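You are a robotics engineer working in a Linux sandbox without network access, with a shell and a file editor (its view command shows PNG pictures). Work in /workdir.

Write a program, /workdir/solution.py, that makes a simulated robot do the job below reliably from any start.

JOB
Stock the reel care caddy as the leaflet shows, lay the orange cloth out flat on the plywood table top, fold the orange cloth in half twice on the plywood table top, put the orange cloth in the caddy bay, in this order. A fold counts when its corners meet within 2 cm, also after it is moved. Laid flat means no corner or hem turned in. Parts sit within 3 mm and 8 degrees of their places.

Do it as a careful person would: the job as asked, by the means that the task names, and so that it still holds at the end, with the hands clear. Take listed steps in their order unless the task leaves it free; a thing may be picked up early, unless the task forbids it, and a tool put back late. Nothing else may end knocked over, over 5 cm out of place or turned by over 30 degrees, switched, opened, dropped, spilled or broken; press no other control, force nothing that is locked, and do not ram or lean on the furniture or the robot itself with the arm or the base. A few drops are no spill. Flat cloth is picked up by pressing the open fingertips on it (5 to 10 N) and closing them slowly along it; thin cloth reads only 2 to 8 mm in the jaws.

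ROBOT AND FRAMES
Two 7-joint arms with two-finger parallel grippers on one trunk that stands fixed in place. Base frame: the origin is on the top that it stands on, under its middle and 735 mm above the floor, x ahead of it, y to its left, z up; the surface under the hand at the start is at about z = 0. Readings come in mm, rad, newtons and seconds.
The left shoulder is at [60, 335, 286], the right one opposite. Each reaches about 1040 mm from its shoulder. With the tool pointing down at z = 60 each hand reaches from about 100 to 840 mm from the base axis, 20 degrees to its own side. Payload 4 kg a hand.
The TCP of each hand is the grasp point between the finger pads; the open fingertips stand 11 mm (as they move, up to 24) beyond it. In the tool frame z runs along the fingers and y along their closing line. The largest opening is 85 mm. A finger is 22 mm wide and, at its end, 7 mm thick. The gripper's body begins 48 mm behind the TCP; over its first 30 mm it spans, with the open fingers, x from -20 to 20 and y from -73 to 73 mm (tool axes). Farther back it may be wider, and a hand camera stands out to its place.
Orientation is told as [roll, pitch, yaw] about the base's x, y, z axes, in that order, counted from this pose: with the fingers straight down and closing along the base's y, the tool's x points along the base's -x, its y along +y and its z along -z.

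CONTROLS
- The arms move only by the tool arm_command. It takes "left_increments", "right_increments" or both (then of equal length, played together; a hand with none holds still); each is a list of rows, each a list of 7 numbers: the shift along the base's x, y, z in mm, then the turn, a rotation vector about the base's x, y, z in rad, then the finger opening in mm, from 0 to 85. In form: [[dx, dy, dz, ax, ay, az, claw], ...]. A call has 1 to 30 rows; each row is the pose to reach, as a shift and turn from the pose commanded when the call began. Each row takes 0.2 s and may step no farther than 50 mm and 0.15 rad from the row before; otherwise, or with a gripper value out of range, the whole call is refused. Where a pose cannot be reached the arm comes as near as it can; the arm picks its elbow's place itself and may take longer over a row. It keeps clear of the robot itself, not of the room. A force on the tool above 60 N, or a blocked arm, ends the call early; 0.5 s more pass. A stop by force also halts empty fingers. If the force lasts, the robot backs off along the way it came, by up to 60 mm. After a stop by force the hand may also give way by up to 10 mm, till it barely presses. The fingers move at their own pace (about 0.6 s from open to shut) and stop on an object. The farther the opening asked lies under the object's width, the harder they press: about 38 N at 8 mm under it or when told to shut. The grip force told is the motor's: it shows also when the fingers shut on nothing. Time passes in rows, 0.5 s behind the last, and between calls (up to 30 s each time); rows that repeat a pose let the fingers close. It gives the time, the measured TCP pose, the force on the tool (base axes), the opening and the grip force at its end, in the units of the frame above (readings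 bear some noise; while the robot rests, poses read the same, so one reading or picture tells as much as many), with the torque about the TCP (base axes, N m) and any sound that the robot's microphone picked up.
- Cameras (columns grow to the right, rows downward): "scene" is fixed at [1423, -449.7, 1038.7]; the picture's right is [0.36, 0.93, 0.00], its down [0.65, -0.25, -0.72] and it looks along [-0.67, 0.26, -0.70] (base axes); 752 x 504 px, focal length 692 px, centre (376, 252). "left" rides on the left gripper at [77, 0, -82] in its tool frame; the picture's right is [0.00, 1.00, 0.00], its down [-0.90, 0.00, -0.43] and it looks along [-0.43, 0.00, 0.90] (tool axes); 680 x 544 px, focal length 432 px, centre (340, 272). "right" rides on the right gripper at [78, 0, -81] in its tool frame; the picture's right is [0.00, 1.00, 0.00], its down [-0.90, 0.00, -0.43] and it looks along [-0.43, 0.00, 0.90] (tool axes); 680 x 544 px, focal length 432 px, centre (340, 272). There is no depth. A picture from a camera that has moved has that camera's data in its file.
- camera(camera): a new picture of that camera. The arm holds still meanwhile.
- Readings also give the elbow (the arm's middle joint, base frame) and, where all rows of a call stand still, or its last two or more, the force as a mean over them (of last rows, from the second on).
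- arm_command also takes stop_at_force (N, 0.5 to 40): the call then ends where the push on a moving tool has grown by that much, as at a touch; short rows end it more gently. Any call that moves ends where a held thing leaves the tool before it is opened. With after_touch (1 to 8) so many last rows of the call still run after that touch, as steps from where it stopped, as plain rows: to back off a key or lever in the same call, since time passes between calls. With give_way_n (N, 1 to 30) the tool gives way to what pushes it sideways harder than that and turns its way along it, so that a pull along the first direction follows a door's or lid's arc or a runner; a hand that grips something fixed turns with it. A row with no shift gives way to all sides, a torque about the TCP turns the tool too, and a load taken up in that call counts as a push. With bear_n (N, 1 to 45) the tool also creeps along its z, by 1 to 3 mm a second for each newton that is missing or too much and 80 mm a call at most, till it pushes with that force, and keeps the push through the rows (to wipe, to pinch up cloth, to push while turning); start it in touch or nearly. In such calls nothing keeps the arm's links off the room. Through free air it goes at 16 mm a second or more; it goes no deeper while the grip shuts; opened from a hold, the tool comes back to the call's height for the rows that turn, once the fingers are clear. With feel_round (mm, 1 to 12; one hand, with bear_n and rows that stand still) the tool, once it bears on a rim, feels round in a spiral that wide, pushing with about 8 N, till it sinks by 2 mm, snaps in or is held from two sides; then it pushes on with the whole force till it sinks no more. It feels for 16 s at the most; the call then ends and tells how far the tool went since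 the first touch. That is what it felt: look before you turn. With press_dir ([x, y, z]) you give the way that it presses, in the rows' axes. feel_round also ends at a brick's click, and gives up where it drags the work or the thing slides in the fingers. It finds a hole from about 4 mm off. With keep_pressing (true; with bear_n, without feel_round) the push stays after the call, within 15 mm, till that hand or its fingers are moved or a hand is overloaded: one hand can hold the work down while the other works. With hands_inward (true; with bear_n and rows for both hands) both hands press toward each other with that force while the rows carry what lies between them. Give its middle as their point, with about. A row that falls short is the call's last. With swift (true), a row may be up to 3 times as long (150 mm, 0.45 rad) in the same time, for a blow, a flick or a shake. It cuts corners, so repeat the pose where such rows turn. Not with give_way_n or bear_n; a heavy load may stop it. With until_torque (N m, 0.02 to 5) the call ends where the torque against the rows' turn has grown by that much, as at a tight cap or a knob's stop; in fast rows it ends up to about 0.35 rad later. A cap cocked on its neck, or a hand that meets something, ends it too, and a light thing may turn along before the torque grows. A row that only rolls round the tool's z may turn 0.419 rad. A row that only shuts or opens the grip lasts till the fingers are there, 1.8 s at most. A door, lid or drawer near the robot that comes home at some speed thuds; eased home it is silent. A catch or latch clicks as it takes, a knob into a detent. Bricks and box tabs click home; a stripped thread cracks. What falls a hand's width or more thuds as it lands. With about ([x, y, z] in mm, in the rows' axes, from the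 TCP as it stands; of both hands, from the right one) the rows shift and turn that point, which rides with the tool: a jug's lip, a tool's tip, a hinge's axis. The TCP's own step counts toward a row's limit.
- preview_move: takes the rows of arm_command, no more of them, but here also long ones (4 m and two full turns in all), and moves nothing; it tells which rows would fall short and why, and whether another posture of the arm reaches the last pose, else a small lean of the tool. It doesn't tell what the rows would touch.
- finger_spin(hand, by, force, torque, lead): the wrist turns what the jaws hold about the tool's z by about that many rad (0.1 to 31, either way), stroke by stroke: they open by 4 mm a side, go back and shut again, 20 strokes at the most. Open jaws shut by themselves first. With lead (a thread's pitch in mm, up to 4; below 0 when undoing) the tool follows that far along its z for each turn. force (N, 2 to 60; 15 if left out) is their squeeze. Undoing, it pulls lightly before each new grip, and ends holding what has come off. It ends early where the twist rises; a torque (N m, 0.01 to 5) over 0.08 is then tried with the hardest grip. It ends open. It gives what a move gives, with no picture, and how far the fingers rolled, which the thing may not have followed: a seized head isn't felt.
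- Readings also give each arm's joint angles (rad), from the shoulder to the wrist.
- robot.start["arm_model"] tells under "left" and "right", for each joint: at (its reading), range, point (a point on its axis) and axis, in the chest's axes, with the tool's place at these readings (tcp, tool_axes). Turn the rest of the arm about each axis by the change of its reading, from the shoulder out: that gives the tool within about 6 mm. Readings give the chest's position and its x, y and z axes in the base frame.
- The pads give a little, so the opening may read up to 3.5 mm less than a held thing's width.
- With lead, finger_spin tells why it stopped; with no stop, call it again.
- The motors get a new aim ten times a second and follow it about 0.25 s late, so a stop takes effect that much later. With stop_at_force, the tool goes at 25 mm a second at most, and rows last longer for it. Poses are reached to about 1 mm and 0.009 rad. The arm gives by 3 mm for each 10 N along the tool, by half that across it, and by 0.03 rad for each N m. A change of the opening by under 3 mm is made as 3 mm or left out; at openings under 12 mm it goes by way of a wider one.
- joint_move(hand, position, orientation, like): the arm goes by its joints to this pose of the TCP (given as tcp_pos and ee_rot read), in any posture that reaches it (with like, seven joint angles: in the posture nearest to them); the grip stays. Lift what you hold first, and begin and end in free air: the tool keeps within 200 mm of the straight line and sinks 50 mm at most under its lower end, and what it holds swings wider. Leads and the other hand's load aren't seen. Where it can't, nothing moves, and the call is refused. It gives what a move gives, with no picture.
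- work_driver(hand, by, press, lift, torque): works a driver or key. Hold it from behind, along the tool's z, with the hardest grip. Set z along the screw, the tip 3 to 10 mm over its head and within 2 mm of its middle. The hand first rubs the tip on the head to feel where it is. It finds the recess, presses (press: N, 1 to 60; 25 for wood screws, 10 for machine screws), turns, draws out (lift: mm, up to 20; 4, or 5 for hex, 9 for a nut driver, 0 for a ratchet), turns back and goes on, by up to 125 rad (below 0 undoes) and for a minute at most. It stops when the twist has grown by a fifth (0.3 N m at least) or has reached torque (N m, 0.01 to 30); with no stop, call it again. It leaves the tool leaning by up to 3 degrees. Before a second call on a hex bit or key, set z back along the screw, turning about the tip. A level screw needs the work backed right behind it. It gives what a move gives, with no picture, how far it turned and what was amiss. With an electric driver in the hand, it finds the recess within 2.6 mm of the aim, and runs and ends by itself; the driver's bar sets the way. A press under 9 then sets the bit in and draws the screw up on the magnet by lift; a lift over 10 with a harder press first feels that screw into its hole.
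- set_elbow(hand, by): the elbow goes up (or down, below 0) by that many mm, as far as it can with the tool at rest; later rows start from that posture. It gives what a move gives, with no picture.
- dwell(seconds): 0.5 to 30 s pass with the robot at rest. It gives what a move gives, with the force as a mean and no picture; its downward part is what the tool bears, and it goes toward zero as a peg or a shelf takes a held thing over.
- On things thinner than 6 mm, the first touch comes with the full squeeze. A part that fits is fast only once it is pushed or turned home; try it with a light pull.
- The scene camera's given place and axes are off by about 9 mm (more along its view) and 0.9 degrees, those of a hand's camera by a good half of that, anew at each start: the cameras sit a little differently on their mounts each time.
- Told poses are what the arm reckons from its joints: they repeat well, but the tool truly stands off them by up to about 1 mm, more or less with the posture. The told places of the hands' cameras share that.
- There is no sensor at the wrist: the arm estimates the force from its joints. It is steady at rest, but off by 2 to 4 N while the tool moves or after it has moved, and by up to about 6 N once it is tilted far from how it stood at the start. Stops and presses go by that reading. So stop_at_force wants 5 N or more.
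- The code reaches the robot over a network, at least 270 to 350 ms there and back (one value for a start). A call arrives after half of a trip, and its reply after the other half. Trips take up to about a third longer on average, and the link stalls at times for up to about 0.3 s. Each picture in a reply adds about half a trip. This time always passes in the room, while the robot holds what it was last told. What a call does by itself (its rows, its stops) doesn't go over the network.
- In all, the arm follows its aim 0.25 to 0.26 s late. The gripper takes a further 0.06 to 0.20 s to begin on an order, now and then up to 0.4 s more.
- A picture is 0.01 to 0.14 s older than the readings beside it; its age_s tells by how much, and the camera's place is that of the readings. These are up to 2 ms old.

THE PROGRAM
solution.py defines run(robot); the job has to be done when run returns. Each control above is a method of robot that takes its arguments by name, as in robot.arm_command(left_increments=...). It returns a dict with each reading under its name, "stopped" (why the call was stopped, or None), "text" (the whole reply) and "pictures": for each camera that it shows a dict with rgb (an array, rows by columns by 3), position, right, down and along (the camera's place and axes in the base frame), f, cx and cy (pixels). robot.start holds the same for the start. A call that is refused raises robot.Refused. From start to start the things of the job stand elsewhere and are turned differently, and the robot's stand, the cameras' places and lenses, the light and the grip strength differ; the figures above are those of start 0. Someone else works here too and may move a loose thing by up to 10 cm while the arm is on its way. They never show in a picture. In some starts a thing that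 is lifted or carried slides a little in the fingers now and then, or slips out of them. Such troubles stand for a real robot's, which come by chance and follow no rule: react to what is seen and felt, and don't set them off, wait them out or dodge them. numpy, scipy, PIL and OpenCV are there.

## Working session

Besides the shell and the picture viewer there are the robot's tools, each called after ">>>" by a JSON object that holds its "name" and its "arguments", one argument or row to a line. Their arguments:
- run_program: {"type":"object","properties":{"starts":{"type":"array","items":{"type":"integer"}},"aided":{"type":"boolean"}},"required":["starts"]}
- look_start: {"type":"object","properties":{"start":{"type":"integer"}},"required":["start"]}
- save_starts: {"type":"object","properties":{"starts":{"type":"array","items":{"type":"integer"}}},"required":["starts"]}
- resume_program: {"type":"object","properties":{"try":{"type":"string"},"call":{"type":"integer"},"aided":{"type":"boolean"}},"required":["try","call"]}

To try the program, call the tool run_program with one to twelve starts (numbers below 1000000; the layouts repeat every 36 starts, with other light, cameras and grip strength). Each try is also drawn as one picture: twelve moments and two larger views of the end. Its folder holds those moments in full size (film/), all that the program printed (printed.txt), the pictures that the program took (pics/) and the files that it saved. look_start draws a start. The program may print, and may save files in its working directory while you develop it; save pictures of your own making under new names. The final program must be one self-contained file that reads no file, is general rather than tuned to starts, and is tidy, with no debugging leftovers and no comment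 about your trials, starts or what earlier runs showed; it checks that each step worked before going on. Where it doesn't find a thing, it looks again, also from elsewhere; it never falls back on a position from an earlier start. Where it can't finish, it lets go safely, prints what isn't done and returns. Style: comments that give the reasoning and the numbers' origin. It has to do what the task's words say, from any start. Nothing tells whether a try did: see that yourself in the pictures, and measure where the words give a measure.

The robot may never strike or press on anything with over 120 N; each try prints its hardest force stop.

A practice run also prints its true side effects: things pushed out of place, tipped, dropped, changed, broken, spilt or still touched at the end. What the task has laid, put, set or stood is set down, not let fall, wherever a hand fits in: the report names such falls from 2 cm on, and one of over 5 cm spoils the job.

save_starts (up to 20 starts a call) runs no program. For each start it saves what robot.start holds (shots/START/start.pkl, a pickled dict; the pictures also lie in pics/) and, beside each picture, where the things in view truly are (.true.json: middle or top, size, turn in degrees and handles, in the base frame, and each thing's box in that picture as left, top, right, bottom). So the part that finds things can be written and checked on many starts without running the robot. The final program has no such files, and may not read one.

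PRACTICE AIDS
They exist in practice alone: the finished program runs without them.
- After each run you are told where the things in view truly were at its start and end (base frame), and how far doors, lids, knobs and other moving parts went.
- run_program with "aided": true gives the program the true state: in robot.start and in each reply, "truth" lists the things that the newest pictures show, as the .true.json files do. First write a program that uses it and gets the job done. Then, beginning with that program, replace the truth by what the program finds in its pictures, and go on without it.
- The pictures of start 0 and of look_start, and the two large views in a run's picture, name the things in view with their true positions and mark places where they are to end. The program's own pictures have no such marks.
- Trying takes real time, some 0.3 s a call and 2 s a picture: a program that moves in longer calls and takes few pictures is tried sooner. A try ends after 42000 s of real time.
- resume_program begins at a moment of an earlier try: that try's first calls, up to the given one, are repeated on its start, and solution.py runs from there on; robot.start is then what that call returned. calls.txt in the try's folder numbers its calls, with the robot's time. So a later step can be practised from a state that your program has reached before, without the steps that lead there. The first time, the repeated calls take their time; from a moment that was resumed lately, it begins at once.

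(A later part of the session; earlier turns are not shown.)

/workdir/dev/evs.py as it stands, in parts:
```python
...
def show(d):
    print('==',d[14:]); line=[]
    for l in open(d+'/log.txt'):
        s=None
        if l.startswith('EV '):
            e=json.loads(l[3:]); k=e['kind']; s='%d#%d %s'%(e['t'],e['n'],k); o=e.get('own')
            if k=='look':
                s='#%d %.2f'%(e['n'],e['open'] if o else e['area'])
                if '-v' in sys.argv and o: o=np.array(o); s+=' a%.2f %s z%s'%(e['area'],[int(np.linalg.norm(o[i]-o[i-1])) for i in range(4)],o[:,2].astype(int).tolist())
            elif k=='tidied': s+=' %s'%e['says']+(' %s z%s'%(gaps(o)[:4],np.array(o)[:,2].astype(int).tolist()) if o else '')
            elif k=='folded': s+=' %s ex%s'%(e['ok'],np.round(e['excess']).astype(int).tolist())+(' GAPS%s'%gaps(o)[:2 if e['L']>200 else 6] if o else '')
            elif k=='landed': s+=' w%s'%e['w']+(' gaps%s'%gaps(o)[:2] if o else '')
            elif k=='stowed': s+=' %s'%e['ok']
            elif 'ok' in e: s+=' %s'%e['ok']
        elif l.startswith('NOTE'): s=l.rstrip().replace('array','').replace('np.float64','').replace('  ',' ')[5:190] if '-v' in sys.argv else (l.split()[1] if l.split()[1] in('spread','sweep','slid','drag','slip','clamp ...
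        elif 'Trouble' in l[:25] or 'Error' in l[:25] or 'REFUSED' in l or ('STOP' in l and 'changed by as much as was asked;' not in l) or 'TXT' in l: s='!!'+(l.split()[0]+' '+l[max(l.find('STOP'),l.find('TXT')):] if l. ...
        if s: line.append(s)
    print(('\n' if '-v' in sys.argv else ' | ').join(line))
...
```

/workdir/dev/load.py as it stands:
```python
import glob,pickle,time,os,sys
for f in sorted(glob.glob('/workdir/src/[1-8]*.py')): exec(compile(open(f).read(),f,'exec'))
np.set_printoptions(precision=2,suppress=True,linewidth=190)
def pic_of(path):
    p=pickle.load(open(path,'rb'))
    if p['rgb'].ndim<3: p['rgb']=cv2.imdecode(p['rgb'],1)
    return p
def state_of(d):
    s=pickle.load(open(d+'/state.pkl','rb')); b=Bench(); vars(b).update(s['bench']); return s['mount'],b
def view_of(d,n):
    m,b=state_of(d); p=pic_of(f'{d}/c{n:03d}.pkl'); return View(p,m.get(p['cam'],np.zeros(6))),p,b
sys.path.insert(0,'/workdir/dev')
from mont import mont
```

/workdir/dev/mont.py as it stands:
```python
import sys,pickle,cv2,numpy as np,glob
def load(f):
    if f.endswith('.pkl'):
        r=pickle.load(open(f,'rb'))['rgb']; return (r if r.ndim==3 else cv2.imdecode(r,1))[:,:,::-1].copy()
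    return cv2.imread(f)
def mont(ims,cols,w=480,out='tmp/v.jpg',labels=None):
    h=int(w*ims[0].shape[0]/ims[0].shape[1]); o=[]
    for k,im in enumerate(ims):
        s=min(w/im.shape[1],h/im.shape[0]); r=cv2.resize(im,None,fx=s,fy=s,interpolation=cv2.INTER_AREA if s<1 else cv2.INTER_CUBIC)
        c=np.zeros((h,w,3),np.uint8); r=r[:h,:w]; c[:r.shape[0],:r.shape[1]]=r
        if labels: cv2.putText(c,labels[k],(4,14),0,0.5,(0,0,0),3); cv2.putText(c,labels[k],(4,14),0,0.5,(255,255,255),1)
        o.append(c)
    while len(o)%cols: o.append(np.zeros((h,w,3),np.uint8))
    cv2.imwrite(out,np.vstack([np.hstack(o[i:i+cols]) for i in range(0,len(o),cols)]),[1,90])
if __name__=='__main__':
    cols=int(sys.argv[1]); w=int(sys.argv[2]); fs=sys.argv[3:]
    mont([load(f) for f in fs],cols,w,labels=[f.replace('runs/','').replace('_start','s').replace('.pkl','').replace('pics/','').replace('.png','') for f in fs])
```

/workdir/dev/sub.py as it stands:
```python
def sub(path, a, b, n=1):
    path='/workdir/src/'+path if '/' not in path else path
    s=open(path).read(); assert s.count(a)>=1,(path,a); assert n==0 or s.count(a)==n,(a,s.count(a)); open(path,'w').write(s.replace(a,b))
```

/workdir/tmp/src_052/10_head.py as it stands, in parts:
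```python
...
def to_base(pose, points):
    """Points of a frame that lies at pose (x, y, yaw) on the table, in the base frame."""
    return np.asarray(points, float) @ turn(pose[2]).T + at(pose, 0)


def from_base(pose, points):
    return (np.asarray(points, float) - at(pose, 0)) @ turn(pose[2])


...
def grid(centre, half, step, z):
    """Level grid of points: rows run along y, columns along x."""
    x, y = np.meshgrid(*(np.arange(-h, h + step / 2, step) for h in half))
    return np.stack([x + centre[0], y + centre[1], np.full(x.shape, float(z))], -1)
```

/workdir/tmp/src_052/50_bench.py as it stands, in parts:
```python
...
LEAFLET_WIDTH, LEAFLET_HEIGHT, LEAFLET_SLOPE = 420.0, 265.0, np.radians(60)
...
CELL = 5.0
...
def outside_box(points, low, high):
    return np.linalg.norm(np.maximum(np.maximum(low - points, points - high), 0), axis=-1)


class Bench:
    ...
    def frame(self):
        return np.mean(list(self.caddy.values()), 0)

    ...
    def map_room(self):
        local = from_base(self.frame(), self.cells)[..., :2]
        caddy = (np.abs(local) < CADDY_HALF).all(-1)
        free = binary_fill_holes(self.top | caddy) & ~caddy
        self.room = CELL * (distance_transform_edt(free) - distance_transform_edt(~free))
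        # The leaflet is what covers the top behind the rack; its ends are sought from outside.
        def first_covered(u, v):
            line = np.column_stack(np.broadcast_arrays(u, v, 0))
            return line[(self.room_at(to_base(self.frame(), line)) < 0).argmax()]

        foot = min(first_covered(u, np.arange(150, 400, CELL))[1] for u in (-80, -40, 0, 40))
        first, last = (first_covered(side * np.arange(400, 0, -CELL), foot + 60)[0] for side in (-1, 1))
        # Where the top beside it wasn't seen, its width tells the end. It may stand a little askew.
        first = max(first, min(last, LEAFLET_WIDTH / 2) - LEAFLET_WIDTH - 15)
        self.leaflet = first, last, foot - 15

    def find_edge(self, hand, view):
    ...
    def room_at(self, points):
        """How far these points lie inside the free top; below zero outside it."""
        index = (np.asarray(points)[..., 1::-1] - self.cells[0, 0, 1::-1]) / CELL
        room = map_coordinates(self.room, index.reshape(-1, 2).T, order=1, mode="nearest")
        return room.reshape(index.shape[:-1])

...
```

```bash
cd /workdir; sed -n '/#143 /,/#181 /p' runs/052_start31/log.txt | cut -c1-260 | sed 's/np.float64//g; s/array//g'; cat dev/seq.py dev/raw.py dev/rect.py
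```

```text
  #143 picture right
EV {"kind": "look", "n": 143, "t": 335, "area": 0.24466181061394382, "whole": true, "quad": [[513.39, -483.49], [664.64, -578.51], [746.35, -430.19], [651.28, -355.5]], "own": [[520.0, -480.0, 7.0], [599.0, -493.0, 1.0], [615.0, -552.0, 10.0], [647.0, -352.0, 
EV {"kind": "tidied", "n": 143, "t": 335, "says": false, "faults": [], "own": [[520.0, -480.0, 7.0], [599.0, -493.0, 1.0], [615.0, -552.0, 10.0], [647.0, -352.0, 1.0]], "open": 0.26, "top": 62.0}
NOTE spread -1.02 [(([ 635., -383.]), 0), (([ 568., -464.]), -57)] Lane(middle=([ 450., -530.,    0.]), heading=(-0.7853981633974483), trail=([ 0.71,  0.71, -0.  ])) over 0.0
  #144 343s/932r   | l [ 626.4 -376.   145.2] F[ 0 -3  0] w40.1 g0 q3,5,6,7 [-0.   0.3  0.6 -0.4] ez438 | r [ 568.9 -460.3  143.4] F[ 0  1 -1] w39.4 g0 q3,5,6,7 [ 0.3 -0.3  1.1 -1.1] ez610
  #145 344s/939r   | l [ 626.8 -376.    46.4] F[-1 -3  1] w40.1 g0 q3,5,6,7 [-0.   0.3  0.5 -0.5] ez386 | r [ 568.3 -460.1   46.2] F[ 0  0 -1] w39.4 g0 q3,5,6,7 [ 0.2 -0.4  0.9 -1.1] ez570
  #146 346s/951r   | l [ 627.9 -375.1   29.2] F[ 1 -2  1] w40.1 g0 q3,5,6,7 [ 0.   0.3  0.5 -0.5] ez375 | r [ 568.9 -459.9   30. ] F[-2  0  2] w39.4 g0 q3,5,6,7 [ 0.2 -0.4  0.8 -1. ] ez562
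  #147 350s/990r  {'bear_n': 8, 'press_dir': [0, 0, -1]} | l [ 618.3 -392.    26.4] F[2 0 8] w3.7 g7 q3,5,6,7 [ 0.   0.3  0.5 -0.5] ez360 | r [ 579.6 -462.1   28.2] F[-2 -1  8] w3.7 g40 q3,5,6,7 [ 0.2 -0.4  0.8 -1. ] ez555
  #148 351s/1007r   | l [ 614.7 -390.6   27.1] F[ 1 -4  1] w2.7 g4 q3,5,6,7 [ 0.   0.3  0.5 -0.5] ez365 | r [ 578.1 -460.7   34.9] F[ 0 -1  1] w3.1 g40 q3,5,6,7 [ 0.2 -0.4  0.9 -1.1] ez561
NOTE pinch True [2.7, 3.1] [[626.92, -376.1, 24.65, -0.69, 0.56, -0.47, 40.0], [568.75, -460.06, 24.1, -1.67, 0.01, 0.12, 40.0]]
  #149 354s/1051r  {'stop_at_force': 6} | l [ 636.7 -358.    55. ] F[-1 -4  2] w2.7 g5 q3,5,6,7 [-0.1  0.3  0.6 -0.3] ez396 | r [ 556.9 -487.4   54.8] F[0 2 0] w3.1 g40 q3,5,6,7 [ 0.3 -0.3  0.8 -1.1] ez579 STOP: stopped in row 4 (right hand): the force on the 
NOTE stretch 141 (200.0,)
  #150 356s/1072r   | l [ 615.3 -389.4   27. ] F[ 0 -1  2] w2.7 g4 q3,5,6,7 [ 0.   0.3  0.6 -0.5] ez362 | r [ 578.  -463.    34.2] F[-1 -1  2] w3.1 g40 q3,5,6,7 [ 0.3 -0.4  0.9 -1.1] ez558
  #151 357s/1090r   | l [ 616.8 -391.4   26.5] F[-2  1  8] w2.7 g4 q3,5,6,7 [ 0.   0.3  0.5 -0.5] ez361 | r [ 578.9 -462.5   29.5] F[-1 -1  6] w3.1 g40 q3,5,6,7 [ 0.3 -0.4  0.9 -1.1] ez557
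  #152 361s/1153r  {'bear_n': 5, 'press_dir': [0, 0, -1]} | l [ 630.2 -373.2   24.7] F[-2 -4  5] w48.3 g1 q3,5,6,7 [ 0.   0.3  0.5 -0.5] ez372 | r [ 570.5 -461.9   24.6] F[0 0 4] w48.3 g1 q3,5,6,7 [ 0.2 -0.4  0.8 -1. ] ez558
  #153 364s/1172r   | l [ 630.4 -370.7  120.3] F[ 0 -1  1] w47.9 g0 q3,5,6,7 [-0.   0.3  0.6 -0.4] ez423 | r [ 569.1 -461.7  121.8] F[ 0 -1 -2] w47.9 g0 q3,5,6,7 [ 0.3 -0.4  1.  -1.1] ez602
  #154 369s/1188r   | l [499.6 400.2 450. ] F[ 0 -2  1] w85.3 g0 q3,5,6,7 [ 0.1 -0.   1.8  0. ] ez683 | r [ 540.1 -440.5  456.9] F[-2 -1  0] w85.3 g0 q3,5,6,7 [ 0.1 -0.   1.4  0. ] ez700
  #155 picture right
EV {"kind": "look", "n": 155, "t": 369, "area": 0.3072840790842872, "whole": true, "quad": [[476.95, -483.66], [625.44, -586.26], [754.21, -499.11], [668.11, -347.53]], "own": [[504.0, -473.0, 36.0], [588.0, -515.0, 1.0], [642.0, -557.0, 39.0], [643.0, -351.0,
  #156 374s/1204r   | l [500.7 399.2 450. ] F[-1  0  1] w85.3 g0 q3,5,6,7 [ 0.1 -0.   1.8  0. ] ez682 | r [ 631.5 -381.6  142.3] F[-1 -1  1] w40.5 g0 q3,5,6,7 [ 0.1 -0.1  1.1 -0.5] ez588
  #157 376s/1210r   | r [ 631.5 -382.    45.1] F[-1  0  0] w40.5 g0 q3,5,6,7 [ 0.1 -0.1  0.9 -0.5] ez550
  #158 377s/1217r   | r [ 631.2 -382.    28.1] F[-1 -1  0] w40.5 g0 q3,5,6,7 [ 0.1 -0.1  0.9 -0.5] ez540
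  #159 382s/1254r  {'bear_n': 8, 'press_dir': [0, 0, -1]} | r [ 633.4 -382.2   25.1] F[-2  1  8] w2.4 g30 q3,5,6,7 [ 0.1 -0.1  0.9 -0.5] ez538
  #160 383s/1267r   | r [ 631.  -381.8   30.3] F[ 0  1 -2] w2.4 g30 q3,5,6,7 [ 0.1 -0.1  0.9 -0.5] ez542
NOTE pinch True [2.4] [[631.35, -381.7, 22.92, -0.7, 0.0, 0.0, 40.0]]
  #161 390s/1326r   | r [ 442.1 -544.9  362.9] F[ 0  1 -1] w2.4 g30 q3,5,6,7 [ 0.2 -0.1  1.5 -0.2] ez687
  #162 392s/1340r   | r [ 388.4 -591.3  346.4] F[-1  1 -2] w2.4 g30 q3,5,6,7 [ 0.3 -0.1  1.5 -0. ] ez692
  #163 393s/1351r dwell {'seconds': 0.5}
NOTE clamped 2.4
  #164 397s/1389r   | r [ 530.1 -449.9  169.6] F[0 0 0] w2.4 g30 q3,5,6,7 [ 0.2 -0.1  1.  -0.4] ez645
NOTE clamped 2.4
  #165 400s/1419r   | r [ 610.7 -369.3   68.8] F[-1  0 -1] w2.4 g30 q3,5,6,7 [ 0.2 -0.1  0.9 -0.6] ez574
NOTE clamped 2.4
  #166 402s/1439r   | r [ 639.4 -340.2   42.3] F[-1  1  0] w2.4 g30 q3,5,6,7 [ 0.2 -0.2  0.9 -0.7] ez544
NOTE clamped 2.4
  #167 403s/1455r   | r [ 650.4 -330.8   38.7] F[ 0 -1  0] w2.4 g30 q3,5,6,7 [ 0.2 -0.2  0.9 -0.7] ez535
  #168 406s/1471r   | r [ 649.9 -330.5  138.7] F[-1 -1  0] w40.5 g0 q3,5,6,7 [ 0.2 -0.1  1.2 -0.7] ez575
NOTE drag
NOTE laid False False
  #169 409s/1479r   | l [500.3 401.3 449.9] F[0 0 0] w85.3 g0 q3,5,6,7 [ 0.1 -0.   1.8  0. ] ez682 | r [ 448.4 -409.4  456.8] F[-1 -2  1] w85.3 g0 q3,5,6,7 [0.2 0.  1.4 0. ] ez706
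  #170 picture right
EV {"kind": "look", "n": 170, "t": 409, "area": 0.314474505723205, "whole": true, "quad": [[433.75, -473.36], [510.33, -599.56], [680.42, -406.08], [673.53, -304.47]], "own": [[432.0, -479.0, 5.0], [566.0, -533.0, 3.0], [455.0, -465.0, 1.0], [646.0, -323.0, 1.
EV {"kind": "tidied", "n": 170, "t": 409, "says": false, "faults": [], "own": [[432.0, -479.0, 5.0], [566.0, -533.0, 3.0], [455.0, -465.0, 1.0], [646.0, -323.0, 1.0]], "open": 0.32, "top": 49.0}
NOTE spread -1.22 [(([ 637., -343.]), -22), (([ 529., -547.]), -11)] Lane(middle=([ 650., -330.,    0.]), heading=(-0.7853981633974483), trail=([-0.71, -0.71,  0.  ])) over 0.0
  #171 415s/1506r   | l [ 637.6 -336.9  236.5] F[ 0 -1  3] w42.5 g3 q3,5,6,7 [-0.2  0.1  0.9  0.1] ez469 | r [ 529.2 -546.9  142.3] F[0 0 1] w40.5 g0 q3,5,6,7 [ 0.3 -0.2  1.  -0.1] ez620 STOP: stopped in row 21 (left hand): the force on the tool passed its lim
  #172 418s/1518r   | l [ 638.9 -336.2  447.5] F[ 1 -2  0] w40.1 g0 q3,5,6,7 [-0.2  0.1  0.7  0. ] ez564 | r [ 528.5 -546.3  450.7] F[-1  0 -2] w40.5 g0 q3,5,6,7 [ 0.3 -0.2  2.  -0.2] ez641
  #173 422s/1527r joint_move  | l [500.2 400.1 449.6] F[-1  0  1] w40.1 g0 q3,5,6,7 [ 0.  -0.   1.8  0. ] ez681
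  #174 424s/1532r joint_move  | r [ 409.8 -605.3  449.8] F[ 0  0 -1] w40.5 g0 q3,5,6,7 [ 0.8 -0.3  1.8  0.2] ez675
  #175 425s/1535r joint_move  | r [ 410.  -605.3  449.7] F[ 0  0 -1] w40.5 g0 q3,5,6,7 [ 0.8 -0.3  1.8  0.2] ez675
  #176 427s/1540r set_elbow {'by': 12.127712785865413} | r [ 410.  -605.4  450. ] F[-1 -1 -1] w40.5 g0 q3,5,6,7 [ 0.3 -0.1  1.8  0.1] ez682
  #177 432s/1556r   | l [ 626.4 -250.2  251.1] F[-1 -1  0] w40.1 g0 q3,5,6,7 [-0.2  0.2  0.8 -0.1] ez550 | r [ 515.7 -552.6  176.4] F[ 0  0 -1] w40.5 g0 q3,5,6,7 [ 0.2 -0.1  1.1 -0.1] ez634 STOP: stopped in row 19 (left hand): the force on the tool passed its 
NOTE pinch False [40.1, 40.5] [[632.19, -337.81, 25.27, -0.87, 0.39, -0.47, 40.0], [528.61, -546.79, 22.92, -0.69, 0.0, 0.0, 40.0]]
NOTE laid False False
  #178 437s/1568r   | l [500.8 401.6 449.8] F[ 0 -1  0] w85.3 g0 q3,5,6,7 [0.  0.  1.8 0. ] ez681 | r [ 460.9 -428.   457.5] F[ 0 -2 -1] w85.3 g0 q3,5,6,7 [ 0.1 -0.   1.3  0. ] ez706
  #179 picture right
EV {"kind": "look", "n": 179, "t": 437, "area": 0.25855359001040584, "whole": true, "quad": [[432.58, -485.48], [455.91, -608.36], [603.51, -563.96], [711.5, -439.47]], "own": [[430.0, -493.0, 4.0], [555.0, -565.0, 2.0], [455.0, -481.0, 1.0], [664.0, -416.0, 1
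EV {"kind": "tidied", "n": 179, "t": 437, "says": false, "faults": [], "own": [[430.0, -493.0, 4.0], [555.0, -565.0, 2.0], [455.0, -481.0, 1.0], [664.0, -416.0, 1.0]], "open": 0.29, "top": 46.0}
NOTE spread -0.53 [(([ 461., -494.]), 18), (([ 669., -453.]), -1)] Lane(middle=([ 650., -330.,    0.]), heading=(-0.7853981633974483), trail=([-0.71, -0.71,  0.  ])) over 0.0
  #180 443s/1596r   | l [ 505.  -236.8  252.1] F[ 1 -1  5] w41.5 g1 q3,5,6,7 [-0.3  0.2  0.7 -0.2] ez610 | r [ 614.  -464.8  239.2] F[-1 -1 -4] w40.1 g0 q3,5,6,7 [ 0.2 -0.1  1.2 -0.8] ez637 STOP: stopped in row 19 (left hand): the force on the tool passed its 
  #181 445s/1605r   | l [ 505.8 -235.3  446.8] F[ 1 -3  1] w40.5 g0 q3,5,6,7 [-0.3  0.2  1.3 -0.2] ez617 | r [ 614.6 -464.   451.9] F[ 0 -1 -2] w40.1 g0 q3,5,6,7 [ 0.2 -0.1  1.9 -0.8] ez625
"""seq.py cols size runs...: rectified views at each look, with true corners and the pinches that followed"""
exec(open('/workdir/dev/load.py').read())
import json,re
cols,size=int(sys.argv[1]),int(sys.argv[2]); ims=[]
for r in sys.argv[3:]:
    r,_,rng=r.partition(':'); d='runs/'+r; items=[]
    for l in open(d+'/log.txt'):
        if l.startswith('EV '):
            e=json.loads(l[3:])
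            if e['kind']=='look': items.append([e,[],''])
        elif l.startswith('NOTE spread'):
            pts=[(float(a),float(b),float(c)) for a,b,c in re.findall(r'\(array\(\[ *(-?[\d.]+), *(-?[\d.]+)\]\), (-?\d+)\)',l)]
            items[-1][1]=pts; items[-1][2]=l.split('over')[-1].strip()
        elif l.startswith('NOTE sweep'):
            a=[float(x) for x in re.findall(r'-?[\d.]+',l)]; items[-1][1].append((a[0],a[1],None))
    if rng: a,b=map(int,rng.split('-')); items=items[a:b]
    for e,pts,txt in items:
        v,p,b=view_of(d,e['n']); o=np.array(e['own']); c=np.mean(e['quad'],0); H=230
        cells=grid(c,(H,H),2*H/size,2)[:size,:size]; im=np.ascontiguousarray(v.sample(v.rgb,v.project(cells)))
        px=lambda q:tuple(((np.array(q[:2])-cells[0,0,:2])*size/(2*H)).astype(int).tolist())
        for k,q in enumerate(o): cv2.circle(im,px(q),4,(0,0,255),-1)
        if len(pts)==2 and pts[0][2] is not None:
            hd=heading(np.subtract(pts[1][:2],pts[0][:2]))
            for q in pts:
                w=toward(hd+np.radians(q[2]))[:2]*20; cv2.line(im,px(q[:2]-w),px(q[:2]+w),(0,255,0),2)
        else:
            for q in pts: cv2.circle(im,px(q),7,(255,0,255),1)
        im=np.ascontiguousarray(im[::-1])
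        for k,q in enumerate(o): x,y=px(q); cv2.putText(im,str(k),(x+5,size-y),0,0.45,(0,0,255),1)
        cv2.putText(im,'%s #%d %.2f %s'%(r[9:],e['n'],e['open'],txt),(3,14),0,0.45,(0,0,0),1); ims.append(im)
while len(ims)%cols: ims.append(ims[0]*0)
cv2.imwrite('tmp/v.jpg',np.vstack([np.hstack(ims[k:k+cols]) for k in range(0,len(ims),cols)])[...,::-1],[1,88])
"""raw.py run cols width n...: raw pictures side by side"""
exec(open('/workdir/dev/load.py').read())
d='runs/'+sys.argv[1]; cols,w=int(sys.argv[2]),int(sys.argv[3]); ims=[]
for n in sys.argv[4:]:
    p=pic_of(f'{d}/c{int(n):03d}.pkl'); im=p['rgb']
    if p['cam']=='scene':
        t=[x for x in p['truth'] if x['name']=='orange cloth'][0]; q=np.array(t['centre'])+[0,0,30]-p['position']; u,v=[int(c+p['f']*(q@p[k])/(q@p['along'])) for c,k in((p['cx'],'right'),(p['cy'],'down'))]
        im=cv2.getRectSubPix(np.ascontiguousarray(im),(225,180),(u,v))
    im=cv2.resize(im,(w,int(w*.8))); cv2.putText(im,n,(3,14),0,0.5,(0,0,0),1); ims.append(im)
while len(ims)%cols: ims.append(ims[0]*0)
cv2.imwrite('tmp/v.jpg',np.vstack([np.hstack(ims[k:k+cols]) for k in range(0,len(ims),cols)])[...,::-1],[1,88])
"""rect.py cols size half run:n ...: rectified views about the true cloth middle, with true corners"""
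exec(open('/workdir/dev/load.py').read())
cols,size,H=int(sys.argv[1]),int(sys.argv[2]),int(sys.argv[3]); ims=[]
for r in sys.argv[4:]:
    r,_,ns=r.partition(':'); d='runs/'+r
    for n in ns.split(','):
        v,p,b=view_of(d,int(n)); t=[x for x in p['truth'] if x['name']=='orange cloth'][0]; o=np.array(t['own_corners']); c=t['centre']
        cells=grid(c,(H,H),2*H/size,2)[:size,:size]; im=np.ascontiguousarray(v.sample(v.rgb,v.project(cells))[::-1])
        for k,q in enumerate(o):
            x,y=((q[:2]-cells[0,0,:2])*size/(2*H)).astype(int).tolist(); cv2.circle(im,(x,size-1-y),2,(0,0,255),-1); cv2.putText(im,'%d z%d'%(k,q[2]),(x+5,size-y+(12 if k%2 else -4)),0,0.4,(0,0,255),1)
        cv2.putText(im,'%s #%s %.2f'%(r[9:],n,t['lies_open']),(3,14),0,0.45,(0,0,0),1); ims.append(im)
while len(ims)%cols: ims.append(ims[0]*0)
cv2.imwrite('tmp/v.jpg',np.vstack([np.hstack(ims[k:k+cols]) for k in range(0,len(ims),cols)])[...,::-1],[1,88])
```

View /workdir/runs/052_start31/film.png

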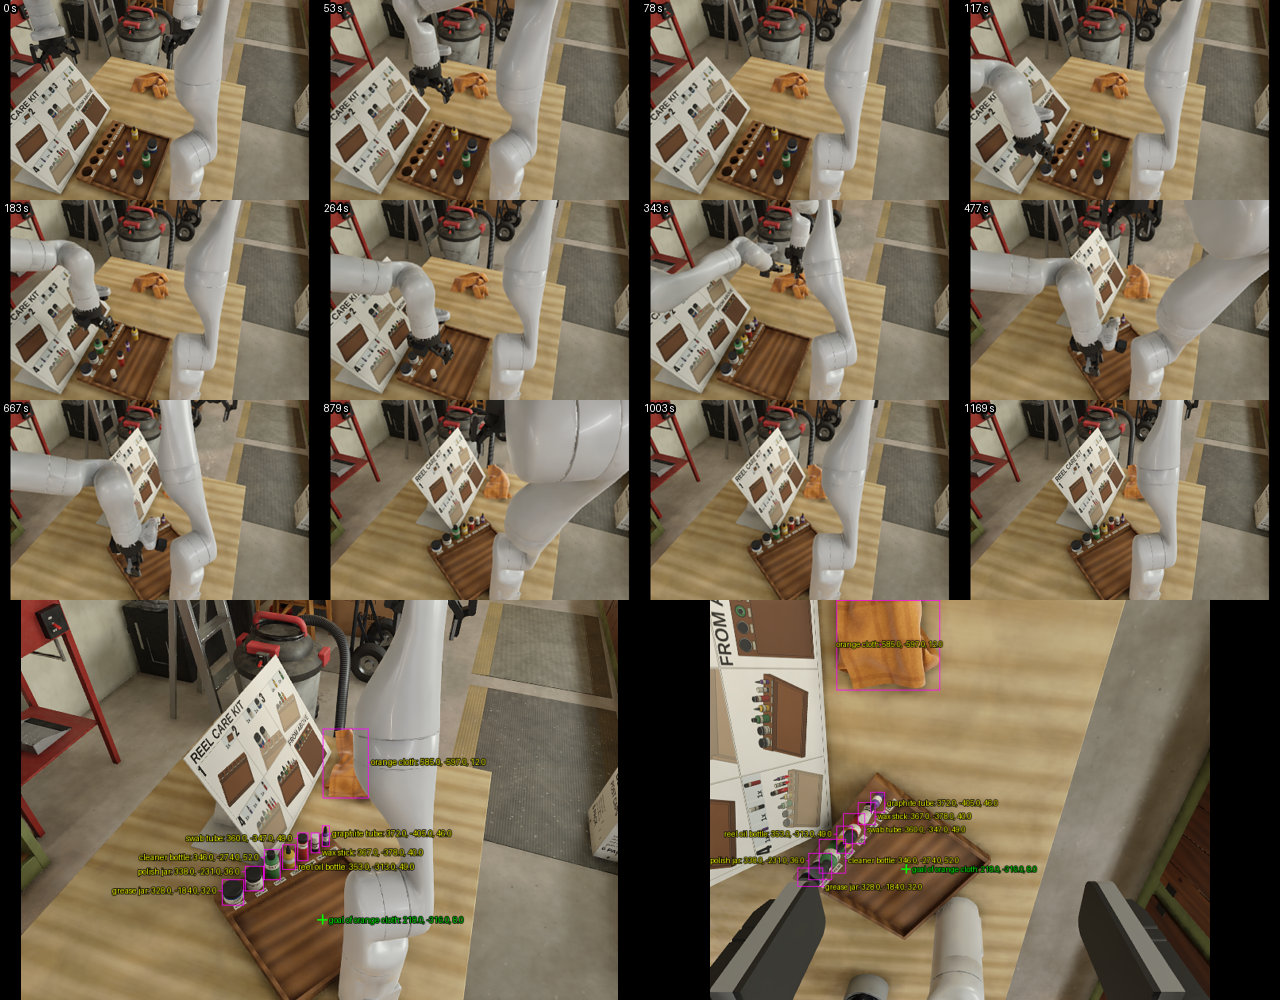

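```bash
cd /workdir; cat dev/load.py; python3 - <<'E'
exec(open('/workdir/dev/load.py').read())
d='runs/052_start31'
for f in sorted(glob.glob(d+'/c*.pkl')):
    p=pickle.load(open(f,'rb'))
    n=int(f[-7:-4])
    if n>200: break
    t=[(x['name'],x.get('centre') or x.get('top'),x.get('turn_deg',x.get('yaw'))) for x in p['truth'] if 'leaflet' in x['name']]
    if t and (n>120 or n<10): print(n,p['cam'],t)
print([x for x in p['truth'] if 'leaflet' in x['name']])
m,b=state_of(d); print(b.leaflet,b.frame())
E
```

```text
import glob,pickle,time,os,sys
for f in sorted(glob.glob('/workdir/src/[1-8]*.py')): exec(compile(open(f).read(),f,'exec'))
np.set_printoptions(precision=2,suppress=True,linewidth=190)
def pic_of(path):
    p=pickle.load(open(path,'rb'))
    if p['rgb'].ndim<3: p['rgb']=cv2.imdecode(p['rgb'],1)
    return p
def state_of(d):
    s=pickle.load(open(d+'/state.pkl','rb')); b=Bench(); vars(b).update(s['bench']); return s['mount'],b
def view_of(d,n):
    m,b=state_of(d); p=pic_of(f'{d}/c{n:03d}.pkl'); return View(p,m.get(p['cam'],np.zeros(6))),p,b
sys.path.insert(0,'/workdir/dev')
from mont import mont
6 left [('caddy leaflet', [469.0, -18.0, 133.0], -40.0)]
9 left [('caddy leaflet', [469.0, -18.0, 133.0], -40.0)]
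126 left [('caddy leaflet', [469.0, -21.0, 133.0], -40.0)]
129 right [('caddy leaflet', [469.0, -21.0, 133.0], -40.0)]
132 right [('caddy leaflet', [469.0, -21.0, 133.0], -40.0)]
135 right [('caddy leaflet', [469.0, -21.0, 133.0], -40.0)]
141 right [('caddy leaflet', [469.0, -21.0, 133.0], -40.0)]
179 right [('caddy leaflet', [516.0, -254.0, 133.0], -61.0)]
188 right [('caddy leaflet', [590.0, -357.0, 133.0], -44.0)]
[]
(np.float64(-240.0), np.float64(100.0), np.float64(155.0)) [ 276.37 -208.58   -0.79]
```

```bash
cd /workdir; cat dev/maps.py | head -30; python3 - <<'E'
exec(open('/workdir/dev/load.py').read())
rows=[]
for d in sorted(glob.glob('runs/05[12]_start*')+glob.glob('runs/009_start*')):
    try: m,b=state_of(d)
    except Exception: continue
    t=None
    for f in sorted(glob.glob(d+'/c*.pkl'))[:12]:
        p=pickle.load(open(f,'rb')); x=[x for x in (p['truth'] or []) if 'leaflet' in x['name']]
        if x: t=x[0]; break
    b.map_room()
    if t: print(d[5:],np.round(b.leaflet),'true',np.round(from_base(b.frame(),t['centre'])[:2]),round(t['turn_deg']-np.degrees(b.frame()[2])),t.get('size'))
ims=[]
for d in ('runs/052_start31','runs/052_start19','runs/052_start0'):
    m,b=state_of(d); cells=to_base(b.frame(),grid((150,0),(600,500),2.5,0)); im=((b.room_at(cells)>0)*255).astype(np.uint8)[::-1]; ims.append(im)
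cv2.imwrite('tmp/v.jpg',np.hstack(ims))
E
```

```text
exec(open('/workdir/dev/load.py').read())
S=0.42
def canvas(b):
    cells=to_base(b.frame(),grid((0,0),(700,480),1/S,0)); r=b.room_at(cells); im=np.full(r.shape+(3,),120,np.uint8); im[r>0]=(200,225,235); im[b.cloth_room(cells)>0]=(225,245,255)
    for h,c in zip(HANDS,((255,0,0),(0,0,255))):
        for rad in (60,720,900): cv2.circle(im,px(b,SHOULDER[h]),int(rad*S),c,1)
    poly(b,im,to_base(b.frame(),[[b.leaflet[0],b.leaflet[2],0],[b.leaflet[1],b.leaflet[2],0]]),(0,150,0),2)
    return im
def px(b,p): q=from_base(b.frame(),p); return int((q[0]+700)*S),int((q[1]+480)*S)
def poly(b,im,q,c,w=1): cv2.polylines(im,[np.array([px(b,p) for p in q])],True,c,w)
def show(ims,cols=2):
    while len(ims)%cols: ims.append(ims[0]*0)
    cv2.imwrite('tmp/v.jpg',np.vstack([np.hstack([i[::-1] for i in ims[k:k+cols]]) for k in range(0,len(ims),cols)]),[1,88])Traceback (most recent call last):
  File "<stdin>", line 11, in <module>
KeyError: 'turn_deg'
```

View /workdir/tmp/v.jpg

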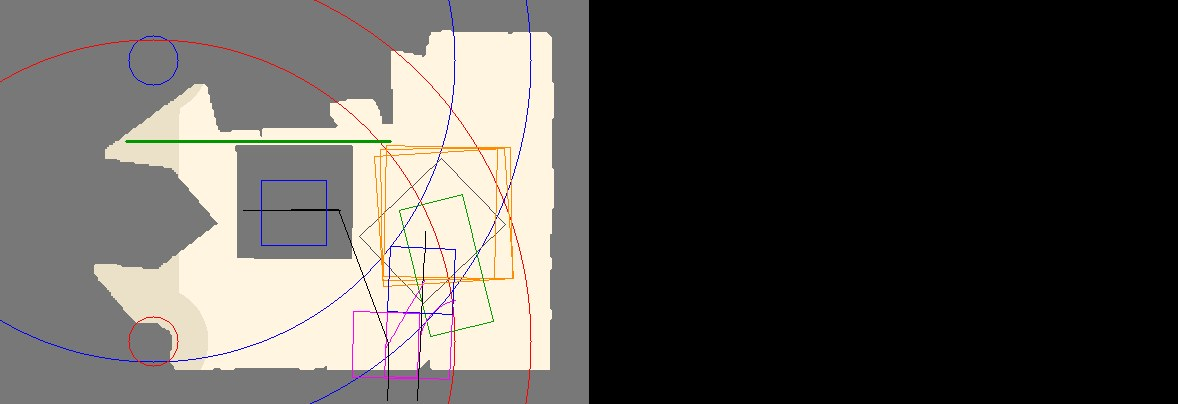

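```bash
cd /workdir; cat > dev/lf.py <<'E'
exec(open('/workdir/dev/load.py').read())
for d in sorted(glob.glob('runs/05[12]_start*')+glob.glob('runs/009_start*')):
    try: m,b=state_of(d)
    except Exception: continue
    t=None
    for f in sorted(glob.glob(d+'/c*.pkl'))[:12]:
        p=pickle.load(open(f,'rb')); x=[x for x in (p['truth'] or []) if 'leaflet' in x['name']]
        if x: t=x[0]; break
    b.map_room()
    if t:
        yaw=[v for k,v in t.items() if 'deg' in k or k=='yaw' or 'turn' in k][0]; c=from_base(b.frame(),t['centre'])
        print(d[5:],np.round(b.leaflet),'true',np.round(c[:2]),round(yaw-np.degrees(b.frame()[2])),'end err',round(b.leaflet[1]-c[0]-210))
print(t)
ims=[]
for d in ('runs/052_start31','runs/052_start19','runs/052_start0'):
    m,b=state_of(d); cells=to_base(b.frame(),grid((150,0),(600,500),3,0)); im=((b.room_at(cells)>0)*255).astype(np.uint8)[::-1]; ims.append(im)
cv2.imwrite('tmp/v.jpg',np.hstack(ims))
E
python3 dev/lf.py
```

```text
009_start0 [-255.  180.  155.] true [-27. 263.] 0 end err -3
009_start1 [-265.  170.  135.] true [-36. 270.] 3 end err -4
009_start15 [-265.  170.  135.] true [-38. 262.] 3 end err -2
009_start2 [-225.  240.  170.] true [ 32. 279.] 0 end err -2
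009_start24 [-225.  210.  165.] true [  6. 269.] 0 end err -6
009_start3 [-195.  225.  135.] true [ 19. 259.] 0 end err -4
009_start31 [-240.  100.  155.] true [  1. 271.] 5 end err -111
009_start33 [-225.  115.  165.] true [ 15. 270.] 0 end err -110
009_start4 [-225.  245.  160.] true [ 41. 265.] -4 end err -6
009_start5 [-225.  230.  145.] true [ 25. 269.] 3 end err -5
009_start6 [-225.  230.  160.] true [ 25. 265.] -5 end err -5
009_start7 [-265.  170.  165.] true [-31. 273.] -2 end err -9
051_start0 [-230.  200.  135.] true [ -6. 230.] -7 end err -4
051_start10 [-200.  225.  135.] true [ 18. 261.] -1 end err -3
051_start13 [-225.  220.  160.] true [ 12. 268.] -4 end err -2
051_start15 [-265.  170.  135.] true [-39. 262.] 3 end err -1
051_start17 [-245.  190.  175.] true [-17. 280.] 2 end err -3
051_start2 [-225.  240.  170.] true [ 33. 278.] 0 end err -3
051_start22 [-230.  205.  180.] true [ -3. 288.] 0 end err -2
051_start24 [-225.  210.  165.] true [  5. 271.] 0 end err -5
051_start28 [-225.  215.  135.] true [ 12. 263.] 1 end err -7
051_start3 [-225.  235.  135.] true [ 31. 217.] -2 end err -6
051_start31 [-240.   95.  150.] true [  1. 267.] 6 end err -116
051_start9 [-225.  215.  160.] true [  8. 270.] -1 end err -3
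052_start0 [-255.  180.  160.] true [-27. 264.] 0 end err -3
052_start11 [-225.  215.  165.] true [ 10. 270.] 1 end err -5
052_start13 [-225.  220.  155.] true [ 15. 267.] -4 end err -5
052_start15 [-260.  175.  135.] true [-38. 262.] 3 end err 3
052_start17 [-245.  190.  175.] true [-16. 281.] 2 end err -4
052_start19 [-315.  120.  135.] true [ 25. 253.] -1 end err -115
052_start22 [-230.  205.  180.] true [ -6. 291.] 1 end err 1
052_start24 [-225.  210.  165.] true [  6. 269.] 0 end err -6
052_start28 [-225.  215.  145.] true [  9. 264.] 2 end err -4
052_start31 [-240.  100.  155.] true [  1. 271.] 5 end err -111
052_start6 [-225.  230.  160.] true [ 26. 265.] -5 end err -6
052_start9 [-225.  210.  165.] true [  5. 271.] -1 end err -5
{'name': 'caddy leaflet', 'centre': [451.0, 268.0, 133.0], 'size': [420.0, 193.0, 265.0], 'yaw': -1.0, 'tilt': 0, 'foot_top_z': [0.0, 265.0]}
```

View /workdir/tmp/v.jpg

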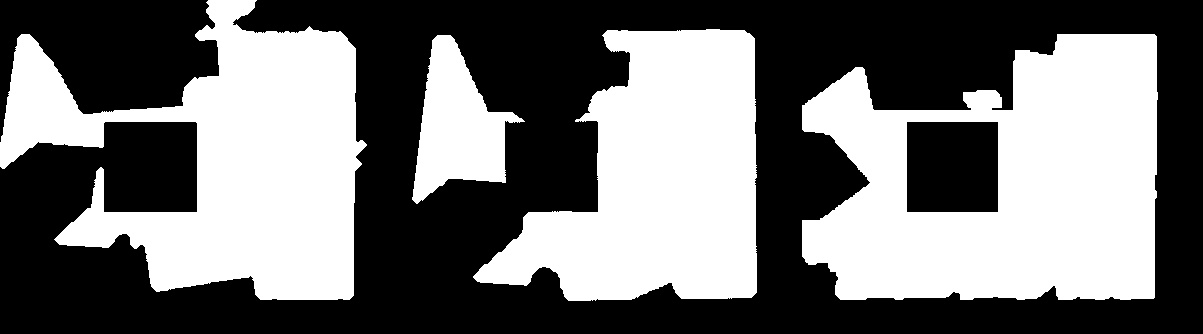

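```bash
cd /workdir; python3 - <<'E'
exec(open('dev/sub.py').read())
sub('50_bench.py','''        first, last = (first_covered(side * np.arange(400, 0, -CELL), foot + 60)[0] for side in (-1, 1))
        # Where the top beside it wasn't seen, its width tells the end. It may stand a little askew.
        first = max(first, min(last, LEAFLET_WIDTH / 2) - LEAFLET_WIDTH - 15)
        self.leaflet = first, last, foot - 15
''','''        # Its brown drawings can pass for the top, so this is done at several depths.
        first, last = (side * max(abs(first_covered(side * np.arange(400, 0, -CELL), foot + depth)[0])
                                  for depth in (60, 100, 140)) for side in (-1, 1))
        # Where the top beside it wasn't seen, its width tells the end. It may stand a little askew.
        first = max(first, min(last, LEAFLET_WIDTH / 2) - LEAFLET_WIDTH - 15)
        self.leaflet = first, last, foot - 15
        self.room = np.minimum(self.room, outside_box(local, (first, foot), (last, foot + 200)) - CELL / 2)
''')
E
python3 dev/lf.py | awk '{printf "%s:%s ", $1, $NF}'; python3 dev/seq.py 6 250 052_start0 052_start24
```

```text
009_start0:-3 009_start1:-4 009_start15:-2 009_start2:-2 009_start24:-6 009_start3:-4 009_start31:-6 009_start33:-5 009_start4:-1 009_start5:-5 009_start6:5 009_start7:1 051_start0:126 051_start10:-3 051_start13:3 051_start15:-1 051_start17:-3 051_start2:-3 051_start22:108 051_start24:-5 051_start28:-7 051_start3:74 051_start31:-6 051_start9:-3 052_start0:-3 052_start11:-5 052_start13:0 052_start15:3 052_start17:-4 052_start19:-5 052_start22:1 052_start24:-6 052_start28:-4 052_start31:-11 052_start6:4 052_start9:0 {'name'::265.0]} 
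```

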